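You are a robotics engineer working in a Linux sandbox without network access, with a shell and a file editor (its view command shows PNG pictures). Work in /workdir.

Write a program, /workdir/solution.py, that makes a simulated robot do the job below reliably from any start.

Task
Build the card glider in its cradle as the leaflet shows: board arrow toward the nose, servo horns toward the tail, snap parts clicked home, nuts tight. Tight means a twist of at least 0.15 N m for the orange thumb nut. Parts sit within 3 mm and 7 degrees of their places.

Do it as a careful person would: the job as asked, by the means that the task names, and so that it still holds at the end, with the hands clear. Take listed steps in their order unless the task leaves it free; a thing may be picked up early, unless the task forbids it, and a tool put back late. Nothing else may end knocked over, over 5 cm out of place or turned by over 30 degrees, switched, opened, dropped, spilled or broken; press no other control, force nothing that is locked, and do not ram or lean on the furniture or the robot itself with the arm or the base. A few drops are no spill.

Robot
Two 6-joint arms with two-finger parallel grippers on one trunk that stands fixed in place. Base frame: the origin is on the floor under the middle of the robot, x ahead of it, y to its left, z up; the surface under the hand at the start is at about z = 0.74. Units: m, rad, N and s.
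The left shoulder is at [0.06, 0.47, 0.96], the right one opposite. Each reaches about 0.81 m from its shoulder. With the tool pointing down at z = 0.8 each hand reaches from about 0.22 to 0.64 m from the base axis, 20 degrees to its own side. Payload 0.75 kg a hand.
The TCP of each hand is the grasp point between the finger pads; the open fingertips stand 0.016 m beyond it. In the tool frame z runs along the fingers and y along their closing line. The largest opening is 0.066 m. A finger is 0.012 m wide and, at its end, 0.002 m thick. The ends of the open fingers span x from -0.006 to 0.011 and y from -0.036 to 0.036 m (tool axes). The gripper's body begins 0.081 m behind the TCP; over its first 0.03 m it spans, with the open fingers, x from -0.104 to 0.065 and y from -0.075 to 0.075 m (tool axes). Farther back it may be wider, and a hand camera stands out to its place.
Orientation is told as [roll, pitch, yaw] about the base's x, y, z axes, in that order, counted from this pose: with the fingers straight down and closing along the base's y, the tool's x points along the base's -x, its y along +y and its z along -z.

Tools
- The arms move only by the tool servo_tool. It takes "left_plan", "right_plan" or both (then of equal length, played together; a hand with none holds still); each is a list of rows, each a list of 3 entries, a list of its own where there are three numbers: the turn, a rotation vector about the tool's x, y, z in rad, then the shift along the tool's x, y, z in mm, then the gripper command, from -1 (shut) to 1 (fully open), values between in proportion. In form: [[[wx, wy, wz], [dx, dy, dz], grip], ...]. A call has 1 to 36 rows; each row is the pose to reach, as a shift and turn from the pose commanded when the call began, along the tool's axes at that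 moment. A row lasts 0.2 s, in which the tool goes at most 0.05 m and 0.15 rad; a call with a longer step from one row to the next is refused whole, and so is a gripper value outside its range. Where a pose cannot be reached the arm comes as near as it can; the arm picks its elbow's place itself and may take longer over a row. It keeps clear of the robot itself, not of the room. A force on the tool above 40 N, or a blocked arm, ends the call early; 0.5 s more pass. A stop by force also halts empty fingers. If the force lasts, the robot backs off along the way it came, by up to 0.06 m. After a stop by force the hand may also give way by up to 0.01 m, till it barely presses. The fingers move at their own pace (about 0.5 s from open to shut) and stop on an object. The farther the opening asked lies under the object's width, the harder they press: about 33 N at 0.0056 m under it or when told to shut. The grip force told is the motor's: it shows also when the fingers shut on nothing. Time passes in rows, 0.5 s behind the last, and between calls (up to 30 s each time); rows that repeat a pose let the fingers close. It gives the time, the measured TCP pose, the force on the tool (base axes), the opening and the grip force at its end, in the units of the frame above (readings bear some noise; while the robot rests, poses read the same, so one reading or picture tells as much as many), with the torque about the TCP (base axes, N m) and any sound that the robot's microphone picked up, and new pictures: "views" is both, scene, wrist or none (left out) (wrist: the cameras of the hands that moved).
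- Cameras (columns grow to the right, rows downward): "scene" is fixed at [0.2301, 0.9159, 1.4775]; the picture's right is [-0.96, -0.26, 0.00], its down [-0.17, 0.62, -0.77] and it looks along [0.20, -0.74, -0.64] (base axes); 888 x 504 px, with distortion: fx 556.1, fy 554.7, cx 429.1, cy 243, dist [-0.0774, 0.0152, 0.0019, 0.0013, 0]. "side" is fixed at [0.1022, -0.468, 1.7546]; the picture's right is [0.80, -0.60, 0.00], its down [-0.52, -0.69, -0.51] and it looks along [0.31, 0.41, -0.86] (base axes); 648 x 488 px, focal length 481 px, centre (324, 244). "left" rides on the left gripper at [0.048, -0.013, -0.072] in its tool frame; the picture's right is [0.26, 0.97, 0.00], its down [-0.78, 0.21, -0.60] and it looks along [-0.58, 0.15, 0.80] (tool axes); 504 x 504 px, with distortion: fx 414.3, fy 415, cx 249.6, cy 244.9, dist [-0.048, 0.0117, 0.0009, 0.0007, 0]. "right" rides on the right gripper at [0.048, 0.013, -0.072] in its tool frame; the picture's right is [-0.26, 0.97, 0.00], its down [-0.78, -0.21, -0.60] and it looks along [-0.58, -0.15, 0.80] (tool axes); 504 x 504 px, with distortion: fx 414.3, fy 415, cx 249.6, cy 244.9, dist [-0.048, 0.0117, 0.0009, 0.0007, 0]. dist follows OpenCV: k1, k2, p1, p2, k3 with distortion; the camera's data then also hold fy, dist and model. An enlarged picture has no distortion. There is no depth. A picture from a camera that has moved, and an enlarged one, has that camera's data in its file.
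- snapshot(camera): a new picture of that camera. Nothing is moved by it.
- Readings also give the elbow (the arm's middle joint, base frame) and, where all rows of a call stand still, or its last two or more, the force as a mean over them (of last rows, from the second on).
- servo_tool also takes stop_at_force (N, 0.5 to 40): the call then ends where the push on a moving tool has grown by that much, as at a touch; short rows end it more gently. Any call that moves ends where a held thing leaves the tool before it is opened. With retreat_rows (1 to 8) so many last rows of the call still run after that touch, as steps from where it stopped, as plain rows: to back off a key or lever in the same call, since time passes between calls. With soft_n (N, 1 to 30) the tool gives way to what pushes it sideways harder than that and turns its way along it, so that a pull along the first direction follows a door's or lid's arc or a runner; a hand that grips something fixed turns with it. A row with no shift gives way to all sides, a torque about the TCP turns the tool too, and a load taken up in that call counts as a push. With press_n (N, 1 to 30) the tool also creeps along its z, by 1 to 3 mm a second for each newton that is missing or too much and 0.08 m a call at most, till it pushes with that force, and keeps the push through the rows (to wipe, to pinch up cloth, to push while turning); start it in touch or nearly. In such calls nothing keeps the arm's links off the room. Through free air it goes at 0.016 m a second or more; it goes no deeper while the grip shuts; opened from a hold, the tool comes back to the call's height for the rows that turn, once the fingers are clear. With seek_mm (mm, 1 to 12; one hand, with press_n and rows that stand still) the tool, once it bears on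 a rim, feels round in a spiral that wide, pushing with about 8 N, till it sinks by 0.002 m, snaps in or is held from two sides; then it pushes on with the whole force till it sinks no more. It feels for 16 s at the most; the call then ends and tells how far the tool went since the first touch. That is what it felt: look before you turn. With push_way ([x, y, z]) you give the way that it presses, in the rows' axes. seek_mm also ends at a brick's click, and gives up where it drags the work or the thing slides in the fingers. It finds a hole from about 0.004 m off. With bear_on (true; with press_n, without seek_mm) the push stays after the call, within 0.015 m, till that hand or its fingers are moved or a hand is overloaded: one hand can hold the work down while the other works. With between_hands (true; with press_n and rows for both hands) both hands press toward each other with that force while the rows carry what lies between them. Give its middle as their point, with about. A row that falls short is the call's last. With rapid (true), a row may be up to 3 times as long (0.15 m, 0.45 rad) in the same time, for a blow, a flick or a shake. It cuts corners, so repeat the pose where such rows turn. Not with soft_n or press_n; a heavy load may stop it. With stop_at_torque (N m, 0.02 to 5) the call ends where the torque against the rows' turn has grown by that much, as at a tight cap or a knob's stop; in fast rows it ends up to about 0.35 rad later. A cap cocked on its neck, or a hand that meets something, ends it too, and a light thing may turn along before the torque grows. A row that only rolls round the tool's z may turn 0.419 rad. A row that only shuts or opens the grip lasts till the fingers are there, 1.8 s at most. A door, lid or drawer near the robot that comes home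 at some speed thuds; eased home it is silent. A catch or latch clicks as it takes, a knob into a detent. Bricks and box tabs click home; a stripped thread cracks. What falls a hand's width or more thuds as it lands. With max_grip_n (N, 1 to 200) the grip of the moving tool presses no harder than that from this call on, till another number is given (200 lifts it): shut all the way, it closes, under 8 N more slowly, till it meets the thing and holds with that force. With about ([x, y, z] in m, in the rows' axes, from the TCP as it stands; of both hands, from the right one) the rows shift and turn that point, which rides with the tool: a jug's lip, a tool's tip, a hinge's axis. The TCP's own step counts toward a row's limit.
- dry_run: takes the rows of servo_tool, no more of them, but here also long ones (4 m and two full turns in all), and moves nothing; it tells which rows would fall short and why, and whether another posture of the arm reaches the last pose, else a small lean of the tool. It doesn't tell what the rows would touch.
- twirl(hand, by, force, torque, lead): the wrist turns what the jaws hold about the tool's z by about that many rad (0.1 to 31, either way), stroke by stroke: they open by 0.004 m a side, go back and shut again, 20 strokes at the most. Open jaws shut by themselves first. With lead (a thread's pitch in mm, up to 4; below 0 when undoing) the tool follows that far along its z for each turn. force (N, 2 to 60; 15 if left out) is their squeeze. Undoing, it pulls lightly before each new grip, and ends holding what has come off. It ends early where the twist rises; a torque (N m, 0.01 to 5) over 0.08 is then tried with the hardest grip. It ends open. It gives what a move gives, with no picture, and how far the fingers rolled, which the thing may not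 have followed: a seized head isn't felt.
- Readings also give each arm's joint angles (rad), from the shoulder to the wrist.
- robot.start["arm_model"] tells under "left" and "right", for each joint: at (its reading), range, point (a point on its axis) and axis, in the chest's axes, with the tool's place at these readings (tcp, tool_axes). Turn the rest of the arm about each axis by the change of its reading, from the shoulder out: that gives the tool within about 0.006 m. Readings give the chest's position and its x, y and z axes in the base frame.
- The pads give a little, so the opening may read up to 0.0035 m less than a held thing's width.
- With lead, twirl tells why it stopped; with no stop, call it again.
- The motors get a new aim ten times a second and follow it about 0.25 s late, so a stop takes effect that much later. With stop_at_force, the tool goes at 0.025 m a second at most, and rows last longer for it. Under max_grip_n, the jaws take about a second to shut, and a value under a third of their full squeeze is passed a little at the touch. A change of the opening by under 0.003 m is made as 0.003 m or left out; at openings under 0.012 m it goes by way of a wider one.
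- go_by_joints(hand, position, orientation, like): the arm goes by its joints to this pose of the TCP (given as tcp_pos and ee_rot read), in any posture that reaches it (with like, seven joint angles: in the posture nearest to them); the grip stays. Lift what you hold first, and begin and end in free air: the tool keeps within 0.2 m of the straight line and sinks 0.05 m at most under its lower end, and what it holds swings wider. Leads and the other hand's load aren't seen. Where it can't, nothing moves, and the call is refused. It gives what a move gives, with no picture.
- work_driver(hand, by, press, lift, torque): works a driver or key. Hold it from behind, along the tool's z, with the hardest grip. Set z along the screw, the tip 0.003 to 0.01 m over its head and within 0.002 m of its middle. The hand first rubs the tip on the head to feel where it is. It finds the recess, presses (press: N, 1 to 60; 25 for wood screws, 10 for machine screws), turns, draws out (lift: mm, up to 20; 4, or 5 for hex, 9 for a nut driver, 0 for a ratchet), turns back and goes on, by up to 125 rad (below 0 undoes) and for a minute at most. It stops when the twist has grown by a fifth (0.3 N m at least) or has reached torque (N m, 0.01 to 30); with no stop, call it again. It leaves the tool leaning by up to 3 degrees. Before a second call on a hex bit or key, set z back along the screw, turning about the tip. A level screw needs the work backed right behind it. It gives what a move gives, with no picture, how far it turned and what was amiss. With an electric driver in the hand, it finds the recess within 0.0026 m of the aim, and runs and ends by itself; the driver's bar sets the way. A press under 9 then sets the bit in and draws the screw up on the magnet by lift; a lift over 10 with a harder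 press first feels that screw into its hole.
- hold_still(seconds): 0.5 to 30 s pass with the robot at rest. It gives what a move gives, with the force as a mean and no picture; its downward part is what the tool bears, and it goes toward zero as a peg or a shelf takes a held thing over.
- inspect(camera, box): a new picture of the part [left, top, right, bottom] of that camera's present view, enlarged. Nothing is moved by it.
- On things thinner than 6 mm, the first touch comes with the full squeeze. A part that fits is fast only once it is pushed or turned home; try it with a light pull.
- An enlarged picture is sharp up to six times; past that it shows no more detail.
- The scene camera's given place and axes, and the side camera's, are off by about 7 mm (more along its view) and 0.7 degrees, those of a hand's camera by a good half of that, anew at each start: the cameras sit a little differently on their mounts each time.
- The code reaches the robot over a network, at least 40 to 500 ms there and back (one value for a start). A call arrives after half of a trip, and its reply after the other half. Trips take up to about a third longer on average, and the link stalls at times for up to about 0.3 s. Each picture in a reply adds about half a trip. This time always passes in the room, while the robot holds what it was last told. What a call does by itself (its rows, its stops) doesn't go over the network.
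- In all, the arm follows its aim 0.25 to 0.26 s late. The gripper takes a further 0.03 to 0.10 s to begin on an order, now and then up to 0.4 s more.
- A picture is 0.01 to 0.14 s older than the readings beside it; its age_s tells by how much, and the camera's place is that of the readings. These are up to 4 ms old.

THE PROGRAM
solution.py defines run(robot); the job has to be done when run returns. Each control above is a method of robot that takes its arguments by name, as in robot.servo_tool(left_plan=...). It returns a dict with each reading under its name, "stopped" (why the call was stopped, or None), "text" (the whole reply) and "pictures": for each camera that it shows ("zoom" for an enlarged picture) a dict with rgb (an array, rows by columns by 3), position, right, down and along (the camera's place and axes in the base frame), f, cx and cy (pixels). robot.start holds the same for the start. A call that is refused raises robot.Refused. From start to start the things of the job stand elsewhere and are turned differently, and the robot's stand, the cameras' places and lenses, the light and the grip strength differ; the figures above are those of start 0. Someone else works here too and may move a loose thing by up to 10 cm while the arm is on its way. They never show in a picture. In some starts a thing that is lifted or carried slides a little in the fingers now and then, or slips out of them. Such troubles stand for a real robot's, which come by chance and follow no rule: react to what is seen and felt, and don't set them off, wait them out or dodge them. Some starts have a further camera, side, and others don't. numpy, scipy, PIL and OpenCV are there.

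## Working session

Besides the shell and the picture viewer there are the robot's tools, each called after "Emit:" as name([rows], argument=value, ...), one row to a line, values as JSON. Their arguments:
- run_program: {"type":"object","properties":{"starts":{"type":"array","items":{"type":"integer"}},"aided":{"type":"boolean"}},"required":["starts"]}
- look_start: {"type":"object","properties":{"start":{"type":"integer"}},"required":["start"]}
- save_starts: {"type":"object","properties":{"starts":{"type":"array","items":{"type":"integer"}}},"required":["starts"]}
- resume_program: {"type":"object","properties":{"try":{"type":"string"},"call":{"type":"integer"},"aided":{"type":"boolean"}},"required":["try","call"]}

Start 0 reads:
clock: 0.0
left_tcp_pos: [0.3254, 0.138, 1.0557]
left_ee_rot: [0.012, 0.007, -0.002]
left_force: [0.3, -0.3, 0.7]
left_ft_torque: [0.06, -0.03, 0.0]
left_gripper_width: 0.066
left_gripper_force: 0.0
left_joint angles: [0.897, 0.237, 0.0, 1.274, -0.002, 1.644, 0.895]
left_elbow: [0.14, 0.3701, 1.238]
right_tcp_pos: [0.3369, -0.103, 0.9782]
right_ee_rot: [-0.012, 0.005, 0.004]
right_force: [0.1, 0.3, 0.5]
right_ft_torque: [0.03, -0.01, 0.01]
right_gripper_width: 0.066
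right_gripper_force: 0.1
right_joint angles: [0.925, 0.374, 0.0, 1.328, -0.002, 1.452, 0.922]
right_elbow: [0.159, -0.3379, 1.2169]
chest position: [-0.0001, 0.0001, 0.96]
chest axes: [[1.0, -0.0002, 0.0], [0.0002, 1.0, 0.0], [0.0, 0.0, 1.0]]
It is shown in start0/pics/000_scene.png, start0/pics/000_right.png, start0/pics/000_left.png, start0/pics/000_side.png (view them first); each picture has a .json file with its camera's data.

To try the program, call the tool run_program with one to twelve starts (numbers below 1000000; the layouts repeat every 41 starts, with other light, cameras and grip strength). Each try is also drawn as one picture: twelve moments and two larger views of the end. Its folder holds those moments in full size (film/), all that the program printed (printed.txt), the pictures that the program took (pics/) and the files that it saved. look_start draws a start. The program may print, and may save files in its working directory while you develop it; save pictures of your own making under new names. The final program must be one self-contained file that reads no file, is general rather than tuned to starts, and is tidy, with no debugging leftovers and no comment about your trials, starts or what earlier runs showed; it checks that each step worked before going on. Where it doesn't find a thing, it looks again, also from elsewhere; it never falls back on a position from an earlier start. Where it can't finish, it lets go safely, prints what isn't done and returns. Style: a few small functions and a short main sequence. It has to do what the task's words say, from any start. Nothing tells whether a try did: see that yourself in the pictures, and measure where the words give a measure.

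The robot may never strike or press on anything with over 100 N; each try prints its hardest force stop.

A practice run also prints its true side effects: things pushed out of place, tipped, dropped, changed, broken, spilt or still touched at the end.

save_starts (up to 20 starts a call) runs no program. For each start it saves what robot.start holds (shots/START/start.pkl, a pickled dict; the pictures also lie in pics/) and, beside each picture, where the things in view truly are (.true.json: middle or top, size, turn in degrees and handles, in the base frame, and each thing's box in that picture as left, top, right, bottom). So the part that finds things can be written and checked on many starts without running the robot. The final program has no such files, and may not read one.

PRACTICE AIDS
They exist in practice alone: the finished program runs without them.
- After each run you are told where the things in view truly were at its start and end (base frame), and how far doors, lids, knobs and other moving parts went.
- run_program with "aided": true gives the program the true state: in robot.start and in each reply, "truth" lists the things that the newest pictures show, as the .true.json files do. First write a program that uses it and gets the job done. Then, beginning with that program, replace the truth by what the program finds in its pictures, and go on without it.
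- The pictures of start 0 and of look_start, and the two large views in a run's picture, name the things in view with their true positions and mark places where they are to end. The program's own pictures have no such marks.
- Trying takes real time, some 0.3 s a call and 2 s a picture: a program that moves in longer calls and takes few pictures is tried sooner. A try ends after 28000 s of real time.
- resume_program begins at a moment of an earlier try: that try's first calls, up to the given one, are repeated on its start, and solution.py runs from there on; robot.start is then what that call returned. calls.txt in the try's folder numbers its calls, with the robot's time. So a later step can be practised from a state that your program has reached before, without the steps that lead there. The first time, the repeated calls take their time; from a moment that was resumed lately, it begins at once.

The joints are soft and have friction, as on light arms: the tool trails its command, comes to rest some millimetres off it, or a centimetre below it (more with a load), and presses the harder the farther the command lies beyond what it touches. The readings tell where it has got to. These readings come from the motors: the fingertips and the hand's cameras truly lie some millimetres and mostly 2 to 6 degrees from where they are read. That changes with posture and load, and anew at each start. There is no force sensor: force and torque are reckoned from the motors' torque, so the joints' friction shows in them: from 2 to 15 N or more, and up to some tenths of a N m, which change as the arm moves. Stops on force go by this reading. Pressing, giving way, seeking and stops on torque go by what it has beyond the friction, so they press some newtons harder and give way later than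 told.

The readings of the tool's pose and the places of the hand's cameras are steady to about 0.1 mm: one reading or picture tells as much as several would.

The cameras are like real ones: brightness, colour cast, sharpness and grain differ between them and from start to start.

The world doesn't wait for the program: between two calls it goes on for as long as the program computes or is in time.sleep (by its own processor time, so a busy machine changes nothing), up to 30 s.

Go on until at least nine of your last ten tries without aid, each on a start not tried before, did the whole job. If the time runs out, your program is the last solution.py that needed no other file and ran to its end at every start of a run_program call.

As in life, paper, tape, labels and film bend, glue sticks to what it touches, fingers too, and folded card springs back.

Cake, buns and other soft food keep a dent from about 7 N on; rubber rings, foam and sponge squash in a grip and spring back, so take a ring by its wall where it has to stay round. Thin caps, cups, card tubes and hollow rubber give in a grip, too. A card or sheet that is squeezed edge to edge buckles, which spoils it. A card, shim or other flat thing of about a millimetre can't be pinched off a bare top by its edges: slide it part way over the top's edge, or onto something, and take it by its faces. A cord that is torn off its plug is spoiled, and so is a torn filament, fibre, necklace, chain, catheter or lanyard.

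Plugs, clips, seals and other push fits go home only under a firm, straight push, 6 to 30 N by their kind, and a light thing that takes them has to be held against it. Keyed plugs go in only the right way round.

```bash
cd /workdir; ls -laR . | head -50; nproc; free -g; python3 -c "import numpy, scipy, cv2, PIL; print(numpy.__version__, scipy.__version__, cv2.__version__, PIL.__version__)"; python3 --version; pip list 2>/dev/null
```

```text
.:
total 16
drwxr-xr-x  4 agent agent 4096 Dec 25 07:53 .
drwxr-xr-x 22 root  root  4096 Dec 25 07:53 ..
drwxr-xr-x  2 agent agent 4096 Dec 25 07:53 pics
drwxr-xr-x  3 agent agent 4096 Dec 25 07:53 start0

./pics:
total 8
drwxr-xr-x 2 agent agent 4096 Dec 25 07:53 .
drwxr-xr-x 4 agent agent 4096 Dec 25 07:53 ..

./start0:
total 12
drwxr-xr-x 3 agent agent 4096 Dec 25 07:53 .
drwxr-xr-x 4 agent agent 4096 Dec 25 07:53 ..
drwxr-xr-x 2 agent agent 4096 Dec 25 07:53 pics

./start0/pics:
total 1764
drwxr-xr-x 2 agent agent   4096 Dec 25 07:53 .
drwxr-xr-x 3 agent agent   4096 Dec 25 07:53 ..
-rw-r--r-- 1 agent agent    274 Jan  1  1970 000_left.json
-rw-r--r-- 1 agent agent 409307 Jan  1  1970 000_left.png
-rw-r--r-- 1 agent agent    276 Jan  1  1970 000_right.json
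-rw-r--r-- 1 agent agent 317404 Jan  1  1970 000_right.png
-rw-r--r-- 1 agent agent    277 Jan  1  1970 000_scene.json
-rw-r--r-- 1 agent agent 550869 Jan  1  1970 000_scene.png
-rw-r--r-- 1 agent agent    196 Jan  1  1970 000_side.json
-rw-r--r-- 1 agent agent 498454 Jan  1  1970 000_side.png
2
               total        used        free      shared  buff/cache   available
Mem:               3           0           3           0           0           3
Swap:              0           0           0
2.3.5 1.16.1 4.12.0 12.3.0
Python 3.13.15
```

View /workdir/start0/pics/000_scene.png

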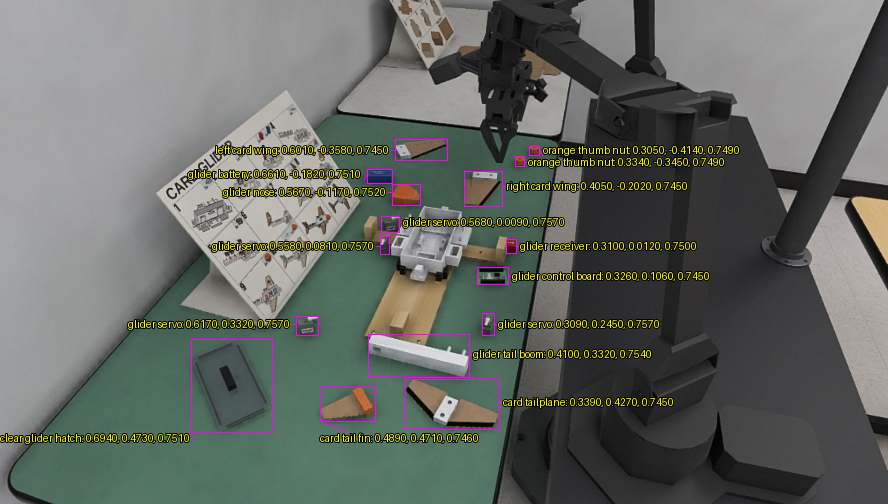

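View /workdir/start0/pics/000_right.png

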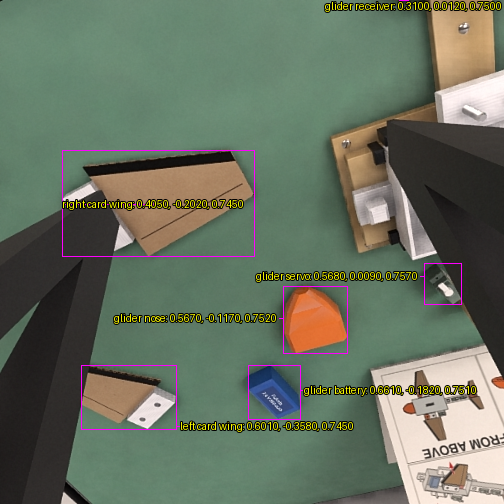

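View /workdir/start0/pics/000_left.png

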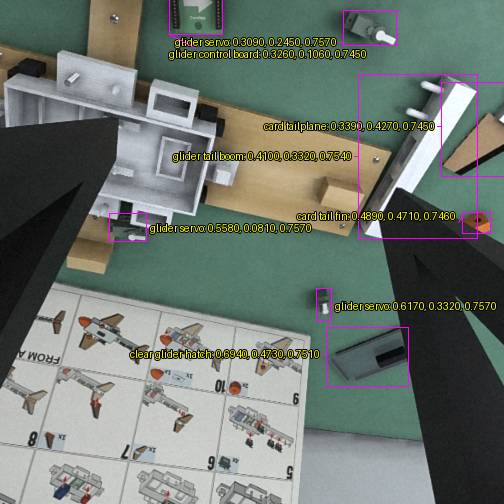

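View /workdir/start0/pics/000_side.png

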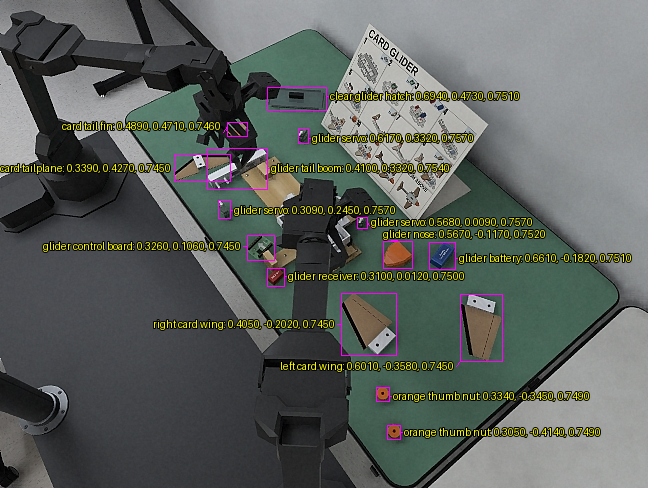

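Emit:
save_starts(starts=[0,1,2,3,4,5,6,7,8,9,10,11,12,13,14,15,16,17,18,19])

```text
shots/0: start.pkl, pics/000_scene.true.json, pics/000_right.true.json, pics/000_left.true.json, pics/000_side.true.json
shots/1: start.pkl, pics/000_scene.true.json, pics/000_right.true.json, pics/000_left.true.json, pics/000_side.true.json
shots/2: start.pkl, pics/000_scene.true.json, pics/000_right.true.json, pics/000_left.true.json, pics/000_side.true.json
shots/3: start.pkl, pics/000_scene.true.json, pics/000_right.true.json, pics/000_left.true.json, pics/000_side.true.json
shots/4: start.pkl, pics/000_scene.true.json, pics/000_right.true.json, pics/000_left.true.json, pics/000_side.true.json
shots/5: start.pkl, pics/000_scene.true.json, pics/000_right.true.json, pics/000_left.true.json, pics/000_side.true.json
shots/6: start.pkl, pics/000_scene.true.json, pics/000_right.true.json, pics/000_left.true.json, pics/000_side.true.json
shots/7: start.pkl, pics/000_scene.true.json, pics/000_right.true.json, pics/000_left.true.json, pics/000_side.true.json
shots/8: start.pkl, pics/000_scene.true.json, pics/000_right.true.json, pics/000_left.true.json, pics/000_side.true.json
shots/9: start.pkl, pics/000_scene.true.json, pics/000_right.true.json, pics/000_left.true.json, pics/000_side.true.json
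shots/10: start.pkl, pics/000_scene.true.json, pics/000_right.true.json, pics/000_left.true.json, pics/000_side.true.json
shots/11: start.pkl, pics/000_scene.true.json, pics/000_right.true.json, pics/000_left.true.json, pics/000_side.true.json
shots/12: start.pkl, pics/000_scene.true.json, pics/000_right.true.json, pics/000_left.true.json, pics/000_side.true.json
shots/13: start.pkl, pics/000_scene.true.json, pics/000_right.true.json, pics/000_left.true.json, pics/000_side.true.json
shots/14: start.pkl, pics/000_scene.true.json, pics/000_right.true.json, pics/000_left.true.json, pics/000_side.true.json
shots/15: start.pkl, pics/000_scene.true.json, pics/000_right.true.json, pics/000_left.true.json, pics/000_side.true.json
shots/16: start.pkl, pics/000_scene.true.json, pics/000_right.true.json, pics/000_left.true.json, pics/000_side.true.json
shots/17: start.pkl, pics/000_scene.true.json, pics/000_right.true.json, pics/000_left.true.json, pics/000_side.true.json
shots/18: start.pkl, pics/000_scene.true.json, pics/000_right.true.json, pics/000_left.true.json, pics/000_side.true.json
shots/19: start.pkl, pics/000_scene.true.json, pics/000_right.true.json, pics/000_left.true.json, pics/000_side.true.json
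```

```bash
cd /workdir; cat start0/pics/*.json; ls shots | head; ls -R shots/0
```

```text
{"position": [0.2777, 0.1249, 1.1287], "right": [-0.2551, 0.9668, 0.0134], "down": [0.7797, 0.1974, 0.5942], "along": [0.5719, 0.162, -0.8041], "f": 414.3, "cx": 249.6, "cy": 244.9, "fy": 415.0, "dist": [-0.048, 0.0117, 0.0009, 0.0007, 0], "model": "radial", "age_s": 0.039}{"position": [0.2898, -0.0904, 1.0498], "right": [0.2516, 0.9677, -0.0131], "down": [0.7794, -0.1946, 0.5954], "along": [0.5736, -0.16, -0.8033], "f": 414.3, "cx": 249.6, "cy": 244.9, "fy": 415.0, "dist": [-0.048, 0.0117, 0.0009, 0.0007, 0], "model": "radial", "age_s": 0.044}{"position": [0.2301, 0.9159, 1.4775], "right": [-0.9648, -0.2629, 0.0], "down": [-0.1679, 0.6161, -0.7696], "along": [0.2023, -0.7425, -0.6385], "f": 556.1, "cx": 429.1, "cy": 243.0, "fy": 554.7, "dist": [-0.0774, 0.0152, 0.0019, 0.0013, 0], "model": "radial", "age_s": 0.096}{"position": [0.1022, -0.468, 1.7546], "right": [0.7985, -0.602, 0.0], "down": [-0.5171, -0.6859, -0.5119], "along": [0.3082, 0.4088, -0.859], "f": 480.9, "cx": 324.0, "cy": 244.0, "age_s": 0.051}0
1
10
11
12
13
14
15
16
17
shots/0:
pics
start.pkl

shots/0/pics:
000_left.json
000_left.png
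000_left.true.json
000_right.json
000_right.png
000_right.true.json
000_scene.json
000_scene.png
000_scene.true.json
000_side.json
000_side.png
000_side.true.json
```

```bash
cd /workdir; cat shots/0/pics/000_scene.true.json; echo; python3 -c "
import pickle,pprint
d=pickle.load(open('shots/0/start.pkl','rb'))
for k,v in d.items():
    if k=='pictures':
        for c,p in v.items(): print(c,{a:(b if a!='rgb' else b.shape) for a,b in p.items()})
    else: print(k); pprint.pprint(v,width=200,compact=True)
"
```

```text
{"time_s": 0.0, "things": [{"name": "glider battery", "centre": [0.661, -0.182, 0.751], "size": [0.03, 0.06, 0.022], "yaw": -75.0, "tilt": 0, "foot_top_z": [0.74, 0.762], "box": [367, 169, 392, 183]}, {"name": "glider receiver", "centre": [0.31, 0.012, 0.75], "size": [0.02, 0.034, 0.02], "yaw": -78.0, "tilt": 0, "foot_top_z": [0.74, 0.76], "box": [506, 239, 516, 253]}, {"name": "card tailplane", "centre": [0.339, 0.427, 0.745], "size": [0.056, 0.15, 0.01], "yaw": 78.0, "tilt": 0, "foot_top_z": [0.74, 0.75], "box": [405, 379, 499, 429]}, {"name": "glider servo", "centre": [0.617, 0.332, 0.757], "size": [0.04, 0.013, 0.035], "yaw": 27.0, "tilt": 0, "foot_top_z": [0.74, 0.775], "box": [296, 316, 318, 335]}, {"name": "glider servo", "centre": [0.568, 0.009, 0.757], "size": [0.04, 0.013, 0.035], "yaw": 29.0, "tilt": 0, "foot_top_z": [0.74, 0.775], "box": [381, 216, 399, 232]}, {"name": "glider servo", "centre": [0.558, 0.081, 0.757], "size": [0.04, 0.013, 0.035], "yaw": -82.0, "tilt": 0, "foot_top_z": [0.74, 0.775], "box": [380, 236, 389, 254]}, {"name": "glider servo", "centre": [0.309, 0.245, 0.757], "size": [0.04, 0.013, 0.035], "yaw": -95.0, "tilt": 0, "foot_top_z": [0.74, 0.775], "box": [482, 313, 494, 335]}, {"name": "left card wing", "centre": [0.601, -0.358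, 0.745], "size": [0.094, 0.138, 0.01], "yaw": 123.0, "tilt": 0, "foot_top_z": [0.74, 0.75], "box": [395, 139, 447, 160]}, {"name": "right card wing", "centre": [0.405, -0.202, 0.745], "size": [0.094, 0.138, 0.01], "yaw": -172.0, "tilt": 0, "foot_top_z": [0.74, 0.75], "box": [464, 171, 502, 206]}, {"name": "glider control board", "centre": [0.326, 0.106, 0.745], "size": [0.04, 0.058, 0.011], "yaw": 105.0, "tilt": 0, "foot_top_z": [0.74, 0.751], "box": [477, 267, 508, 284]}, {"name": "glider tail boom", "centre": [0.41, 0.332, 0.754], "size": [0.169, 0.028, 0.044], "yaw": -2.0, "tilt": 90, "foot_top_z": [0.74, 0.768], "box": [368, 334, 469, 377]}, {"name": "card tail fin", "centre": [0.489, 0.471, 0.746], "size": [0.048, 0.018, 0.072], "yaw": 136.0, "tilt": 97, "foot_top_z": [0.733, 0.76], "box": [320, 387, 375, 421]}, {"name": "glider nose", "centre": [0.567, -0.117, 0.752], "size": [0.059, 0.056, 0.024], "yaw": -180.0, "tilt": 0, "foot_top_z": [0.74, 0.764], "box": [392, 184, 420, 205]}, {"name": "clear glider hatch", "centre": [0.694, 0.473, 0.751], "size": [0.17, 0.084, 0.023], "yaw": -42.0, "tilt": 0, "foot_top_z": [0.74, 0.763], "box": [191, 339, 272, 432]}, {"name": "orange thumb nut", "centre": [0.305, -0.414, 0.749], "size": [0.024, 0.024, 0.018], "yaw": 128.0, "tilt": 0, "foot_top_z": [0.74, 0.758], "box": [529, 146, 539, 155]}, {"name": "orange thumb nut", "centre": [0.334, -0.345, 0.749], "size": [0.024, 0.024, 0.018], "yaw": 118.0, "tilt": 0, "foot_top_z": [0.74, 0.758], "box": [515, 156, 524, 166]}]}
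stopped
None
text
('clock: 0.0\n'
 'left_tcp_pos: [0.3254, 0.138, 1.0557]\n'
 'left_ee_rot: [0.012, 0.007, -0.002]\n'
 'left_force: [0.3, -0.3, 0.7]\n'
 'left_ft_torque: [0.06, -0.03, 0.0]\n'
 'left_gripper_width: 0.066\n'
 'left_gripper_force: 0.0\n'
 'left_joint angles: [0.897, 0.237, 0.0, 1.274, -0.002, 1.644, 0.895]\n'
 'left_elbow: [0.14, 0.3701, 1.238]\n'
 'right_tcp_pos: [0.3369, -0.103, 0.9782]\n'
 'right_ee_rot: [-0.012, 0.005, 0.004]\n'
 'right_force: [0.1, 0.3, 0.5]\n'
 'right_ft_torque: [0.03, -0.01, 0.01]\n'
 'right_gripper_width: 0.066\n'
 'right_gripper_force: 0.1\n'
 'right_joint angles: [0.925, 0.374, 0.0, 1.328, -0.002, 1.452, 0.922]\n'
 'right_elbow: [0.159, -0.3379, 1.2169]\n'
 'chest position: [-0.0001, 0.0001, 0.96]\n'
 'chest axes: [[1.0, -0.0002, 0.0], [0.0002, 1.0, 0.0], [0.0, 0.0, 1.0]]')
clock
0.0
left_tcp_pos
[0.3254, 0.138, 1.0557]
left_ee_rot
[0.012, 0.007, -0.002]
left_force
[0.3, -0.3, 0.7]
left_ft_torque
[0.06, -0.03, 0.0]
left_gripper_width
0.066
left_gripper_force
0.0
left_joint angles
[0.897, 0.237, 0.0, 1.274, -0.002, 1.644, 0.895]
left_elbow
[0.14, 0.3701, 1.238]
right_tcp_pos
[0.3369, -0.103, 0.9782]
right_ee_rot
[-0.012, 0.005, 0.004]
right_force
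[0.1, 0.3, 0.5]
right_ft_torque
[0.03, -0.01, 0.01]
right_gripper_width
0.066
right_gripper_force
0.1
right_joint angles
[0.925, 0.374, 0.0, 1.328, -0.002, 1.452, 0.922]
right_elbow
[0.159, -0.3379, 1.2169]
chest position
[-0.0001, 0.0001, 0.96]
chest axes
[[1.0, -0.0002, 0.0], [0.0002, 1.0, 0.0], [0.0, 0.0, 1.0]]
scene {'position': array([0.2301, 0.9159, 1.4775]), 'right': array([-0.9648, -0.2629,  0.    ]), 'down': array([-0.1679,  0.6161, -0.7696]), 'along': array([ 0.2023, -0.7425, -0.6385]), 'f': 556.1, 'cx': 429.1, 'cy': 243.0, 'fy': 554.7, 'dist': array([-0.0774,  0.0152,  0.0019,  0.0013,  0.    ]), 'model': 'radial', 'age_s': 0.096, 'rgb': (504, 888, 3)}
right {'position': array([ 0.2898, -0.0904,  1.0498]), 'right': array([ 0.2516,  0.9677, -0.0131]), 'down': array([ 0.7794, -0.1946,  0.5954]), 'along': array([ 0.5736, -0.16  , -0.8033]), 'f': 414.3, 'cx': 249.6, 'cy': 244.9, 'fy': 415.0, 'dist': array([-0.048 ,  0.0117,  0.0009,  0.0007,  0.    ]), 'model': 'radial', 'age_s': 0.044, 'rgb': (504, 504, 3)}
left {'position': array([0.2777, 0.1249, 1.1287]), 'right': array([-0.2551,  0.9668,  0.0134]), 'down': array([0.7797, 0.1974, 0.5942]), 'along': array([ 0.5719,  0.162 , -0.8041]), 'f': 414.3, 'cx': 249.6, 'cy': 244.9, 'fy': 415.0, 'dist': array([-0.048 ,  0.0117,  0.0009,  0.0007,  0.    ]), 'model': 'radial', 'age_s': 0.039, 'rgb': (504, 504, 3)}
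side {'position': array([ 0.1022, -0.468 ,  1.7546]), 'right': array([ 0.7985, -0.602 ,  0.    ]), 'down': array([-0.5171, -0.6859, -0.5119]), 'along': array([ 0.3082,  0.4088, -0.859 ]), 'f': 480.9, 'cx': 324.0, 'cy': 244.0, 'age_s': 0.051, 'rgb': (488, 648, 3)}
arm_model
{'left': {'at': [0.89745, 0.23736, 0.0, 1.27444, -0.00157, 1.64445, 0.89553],
          'axis': [[0.0, 0.0, -1.0], [0.7817, 0.6236, 0.0], [0.0, 0.0, 0.0], [0.7817, 0.6236, 0.0], [-0.6226, 0.7804, -0.0589], [0.7816, 0.6237, 0.0016], [0.0078, -0.0124, 0.9999]],
          'point': [[0.06, 0.47, -0.0481], [0.06, 0.47, 0.0], [0.06, 0.47, 0.0], [0.1401, 0.3696, 0.2776], [0.2646, 0.2136, 0.2894], [0.3268, 0.1355, 0.2953], [0.326, 0.1368, 0.1905]],
          'range': [[-3.05433, 3.05433], [-1.81514, 1.22173], [0.0, 0.0], [0.03491, 3.10669], [-3.05433, 3.05433], [-1.8326, 2.19911], [-3.05433, 3.05433]],
          'slides': [False, False, False, False, False, False, False],
          'tcp': [0.3254, 0.138, 0.0956],
          'tool_axes': [[-1.0, 0.001, 0.007], [0.0011, 0.9999, 0.0124], [-0.007, 0.0124, -0.9999]]},
 'right': {'at': [0.92555, 0.37437, 0.0, 1.32907, -0.00244, 1.45159, 0.92084],
           'axis': [[0.0, 0.0, 1.0], [-0.799, 0.6014, 0.0], [0.0, 0.0, 0.0], [-0.799, 0.6014, 0.0], [0.5961, 0.792, -0.1321], [-0.7992, 0.6011, -0.0024], [-0.0061, -0.0121, -0.9999]],
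           'point': [[0.06, -0.47, -0.048], [0.06, -0.47, 0.0], [0.06, -0.47, 0.0], [0.1593, -0.3381, 0.2575], [0.2785, -0.1797, 0.231], [0.3381, -0.1005, 0.2178], [0.3375, -0.1018, 0.1131]],
           'range': [[-3.05433, 3.05433], [-1.81514, 1.22173], [0.0, 0.0], [0.03491, 3.10669], [-3.05433, 3.05433], [-1.8326, 2.19911], [-3.05433, 3.05433]],
           'slides': [False, False, False, False, False, False, False],
           'tcp': [0.337, -0.1029, 0.0181],
           'tool_axes': [[-1.0, -0.0042, 0.0054], [-0.0043, 0.9999, -0.0121], [-0.0053, -0.0121, -0.9999]]}}
```

Emit:
save_starts(starts=[20,21,22,23,24,25,26,27,28,29,30,31,32,33,34,35,36,37,38,39])

```text
shots/20: start.pkl, pics/000_scene.true.json, pics/000_right.true.json, pics/000_left.true.json, pics/000_side.true.json
shots/21: start.pkl, pics/000_scene.true.json, pics/000_right.true.json, pics/000_left.true.json, pics/000_side.true.json
shots/22: start.pkl, pics/000_scene.true.json, pics/000_right.true.json, pics/000_left.true.json, pics/000_side.true.json
shots/23: start.pkl, pics/000_scene.true.json, pics/000_right.true.json, pics/000_left.true.json, pics/000_side.true.json
shots/24: start.pkl, pics/000_scene.true.json, pics/000_right.true.json, pics/000_left.true.json, pics/000_side.true.json
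shots/25: start.pkl, pics/000_scene.true.json, pics/000_right.true.json, pics/000_left.true.json, pics/000_side.true.json
shots/26: start.pkl, pics/000_scene.true.json, pics/000_right.true.json, pics/000_left.true.json, pics/000_side.true.json
shots/27: start.pkl, pics/000_scene.true.json, pics/000_right.true.json, pics/000_left.true.json, pics/000_side.true.json
shots/28: start.pkl, pics/000_scene.true.json, pics/000_right.true.json, pics/000_left.true.json, pics/000_side.true.json
shots/29: start.pkl, pics/000_scene.true.json, pics/000_right.true.json, pics/000_left.true.json, pics/000_side.true.json
shots/30: start.pkl, pics/000_scene.true.json, pics/000_right.true.json, pics/000_left.true.json, pics/000_side.true.json
shots/31: start.pkl, pics/000_scene.true.json, pics/000_right.true.json, pics/000_left.true.json, pics/000_side.true.json
shots/32: start.pkl, pics/000_scene.true.json, pics/000_right.true.json, pics/000_left.true.json, pics/000_side.true.json
shots/33: start.pkl, pics/000_scene.true.json, pics/000_right.true.json, pics/000_left.true.json, pics/000_side.true.json
shots/34: start.pkl, pics/000_scene.true.json, pics/000_right.true.json, pics/000_left.true.json, pics/000_side.true.json
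shots/35: start.pkl, pics/000_scene.true.json, pics/000_right.true.json, pics/000_left.true.json, pics/000_side.true.json
shots/36: start.pkl, pics/000_scene.true.json, pics/000_right.true.json, pics/000_left.true.json, pics/000_side.true.json
shots/37: start.pkl, pics/000_scene.true.json, pics/000_right.true.json, pics/000_left.true.json, pics/000_side.true.json
shots/38: start.pkl, pics/000_scene.true.json, pics/000_right.true.json, pics/000_left.true.json, pics/000_side.true.json
shots/39: start.pkl, pics/000_scene.true.json, pics/000_right.true.json, pics/000_left.true.json, pics/000_side.true.json
```

```bash
cd /workdir; mkdir -p tmp; python3 -c "
import pickle,numpy as np
from PIL import Image
ims=[]
for s in range(12):
    d=pickle.load(open(f'shots/{s}/start.pkl','rb'))
    print(s, list(d['pictures']), [p['rgb'].shape for p in d['pictures'].values()], d['pictures']['scene']['position'], d['left_tcp_pos'], d['right_tcp_pos'])
    ims.append(Image.fromarray(d['pictures']['scene']['rgb']))
W=max(i.width for i in ims);H=max(i.height for i in ims)
for k in range(2):
    o=Image.new('RGB',(2*W,3*H))
    for i,im in enumerate(ims[6*k:6*k+6]): o.paste(im,((i%2)*W,(i//2)*H))
    o.save(f'tmp/m{k}.png')
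"
```

```text
0 ['scene', 'right', 'left', 'side'] [(504, 888, 3), (504, 504, 3), (504, 504, 3), (488, 648, 3)] [0.2301 0.9159 1.4775] [0.3254, 0.138, 1.0557] [0.3369, -0.103, 0.9782]
1 ['scene', 'right', 'left', 'side'] [(504, 888, 3), (504, 504, 3), (504, 504, 3), (488, 648, 3)] [0.3535 1.1232 1.8573] [0.3332, 0.1154, 1.0119] [0.3735, -0.1845, 0.9779]
2 ['scene', 'right', 'left', 'side'] [(504, 888, 3), (504, 504, 3), (504, 504, 3), (488, 648, 3)] [-0.5115 -0.7938  2.1729] [0.342, 0.0842, 0.9775] [0.2999, -0.1872, 1.0821]
3 ['scene', 'right', 'left', 'side'] [(504, 888, 3), (504, 504, 3), (504, 504, 3), (488, 648, 3)] [ 0.6288 -0.6934  1.5754] [0.2656, 0.1144, 1.0763] [0.3093, -0.1707, 1.0598]
4 ['scene', 'right', 'left', 'side'] [(504, 888, 3), (504, 504, 3), (504, 504, 3), (488, 648, 3)] [ 0.8263 -0.6651  1.5426] [0.3477, 0.0524, 0.9767] [0.3542, -0.2214, 1.0369]
5 ['scene', 'right', 'left', 'side'] [(504, 888, 3), (504, 504, 3), (504, 504, 3), (488, 648, 3)] [-0.4146 -1.0325  2.0457] [0.3345, 0.1114, 0.9774] [0.3572, -0.2155, 1.0447]
6 ['scene', 'right', 'left', 'side'] [(504, 888, 3), (504, 504, 3), (504, 504, 3), (488, 648, 3)] [0.7912 0.4901 1.6869] [0.3889, 0.1501, 0.9777] [0.385, -0.1582, 0.978]
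7 ['scene', 'right', 'left', 'side'] [(504, 888, 3), (504, 504, 3), (504, 504, 3), (488, 648, 3)] [0.2301 0.9096 1.5709] [0.3235, 0.1406, 1.0188] [0.336, -0.1041, 0.9778]
8 ['scene', 'right', 'left', 'side'] [(504, 888, 3), (504, 504, 3), (504, 504, 3), (488, 648, 3)] [ 0.0782 -0.9217  2.2699] [0.3755, 0.183, 0.9783] [0.328, -0.1289, 1.0269]
9 ['scene', 'right', 'left', 'side'] [(504, 888, 3), (504, 504, 3), (504, 504, 3), (488, 648, 3)] [0.0473 0.8855 1.5217] [0.3247, 0.2629, 1.1037] [0.3484, -0.049, 1.0009]
10 ['scene', 'right', 'left', 'side'] [(504, 888, 3), (504, 504, 3), (504, 504, 3), (488, 648, 3)] [0.6932 0.6545 1.4198] [0.3488, 0.0481, 0.9767] [0.37, -0.3352, 1.0699]
11 ['scene', 'right', 'left', 'side'] [(504, 888, 3), (504, 504, 3), (504, 504, 3), (488, 648, 3)] [0.0019 1.2078 1.6714] [0.276, 0.0855, 1.0513] [0.3319, -0.1186, 1.0517]
```

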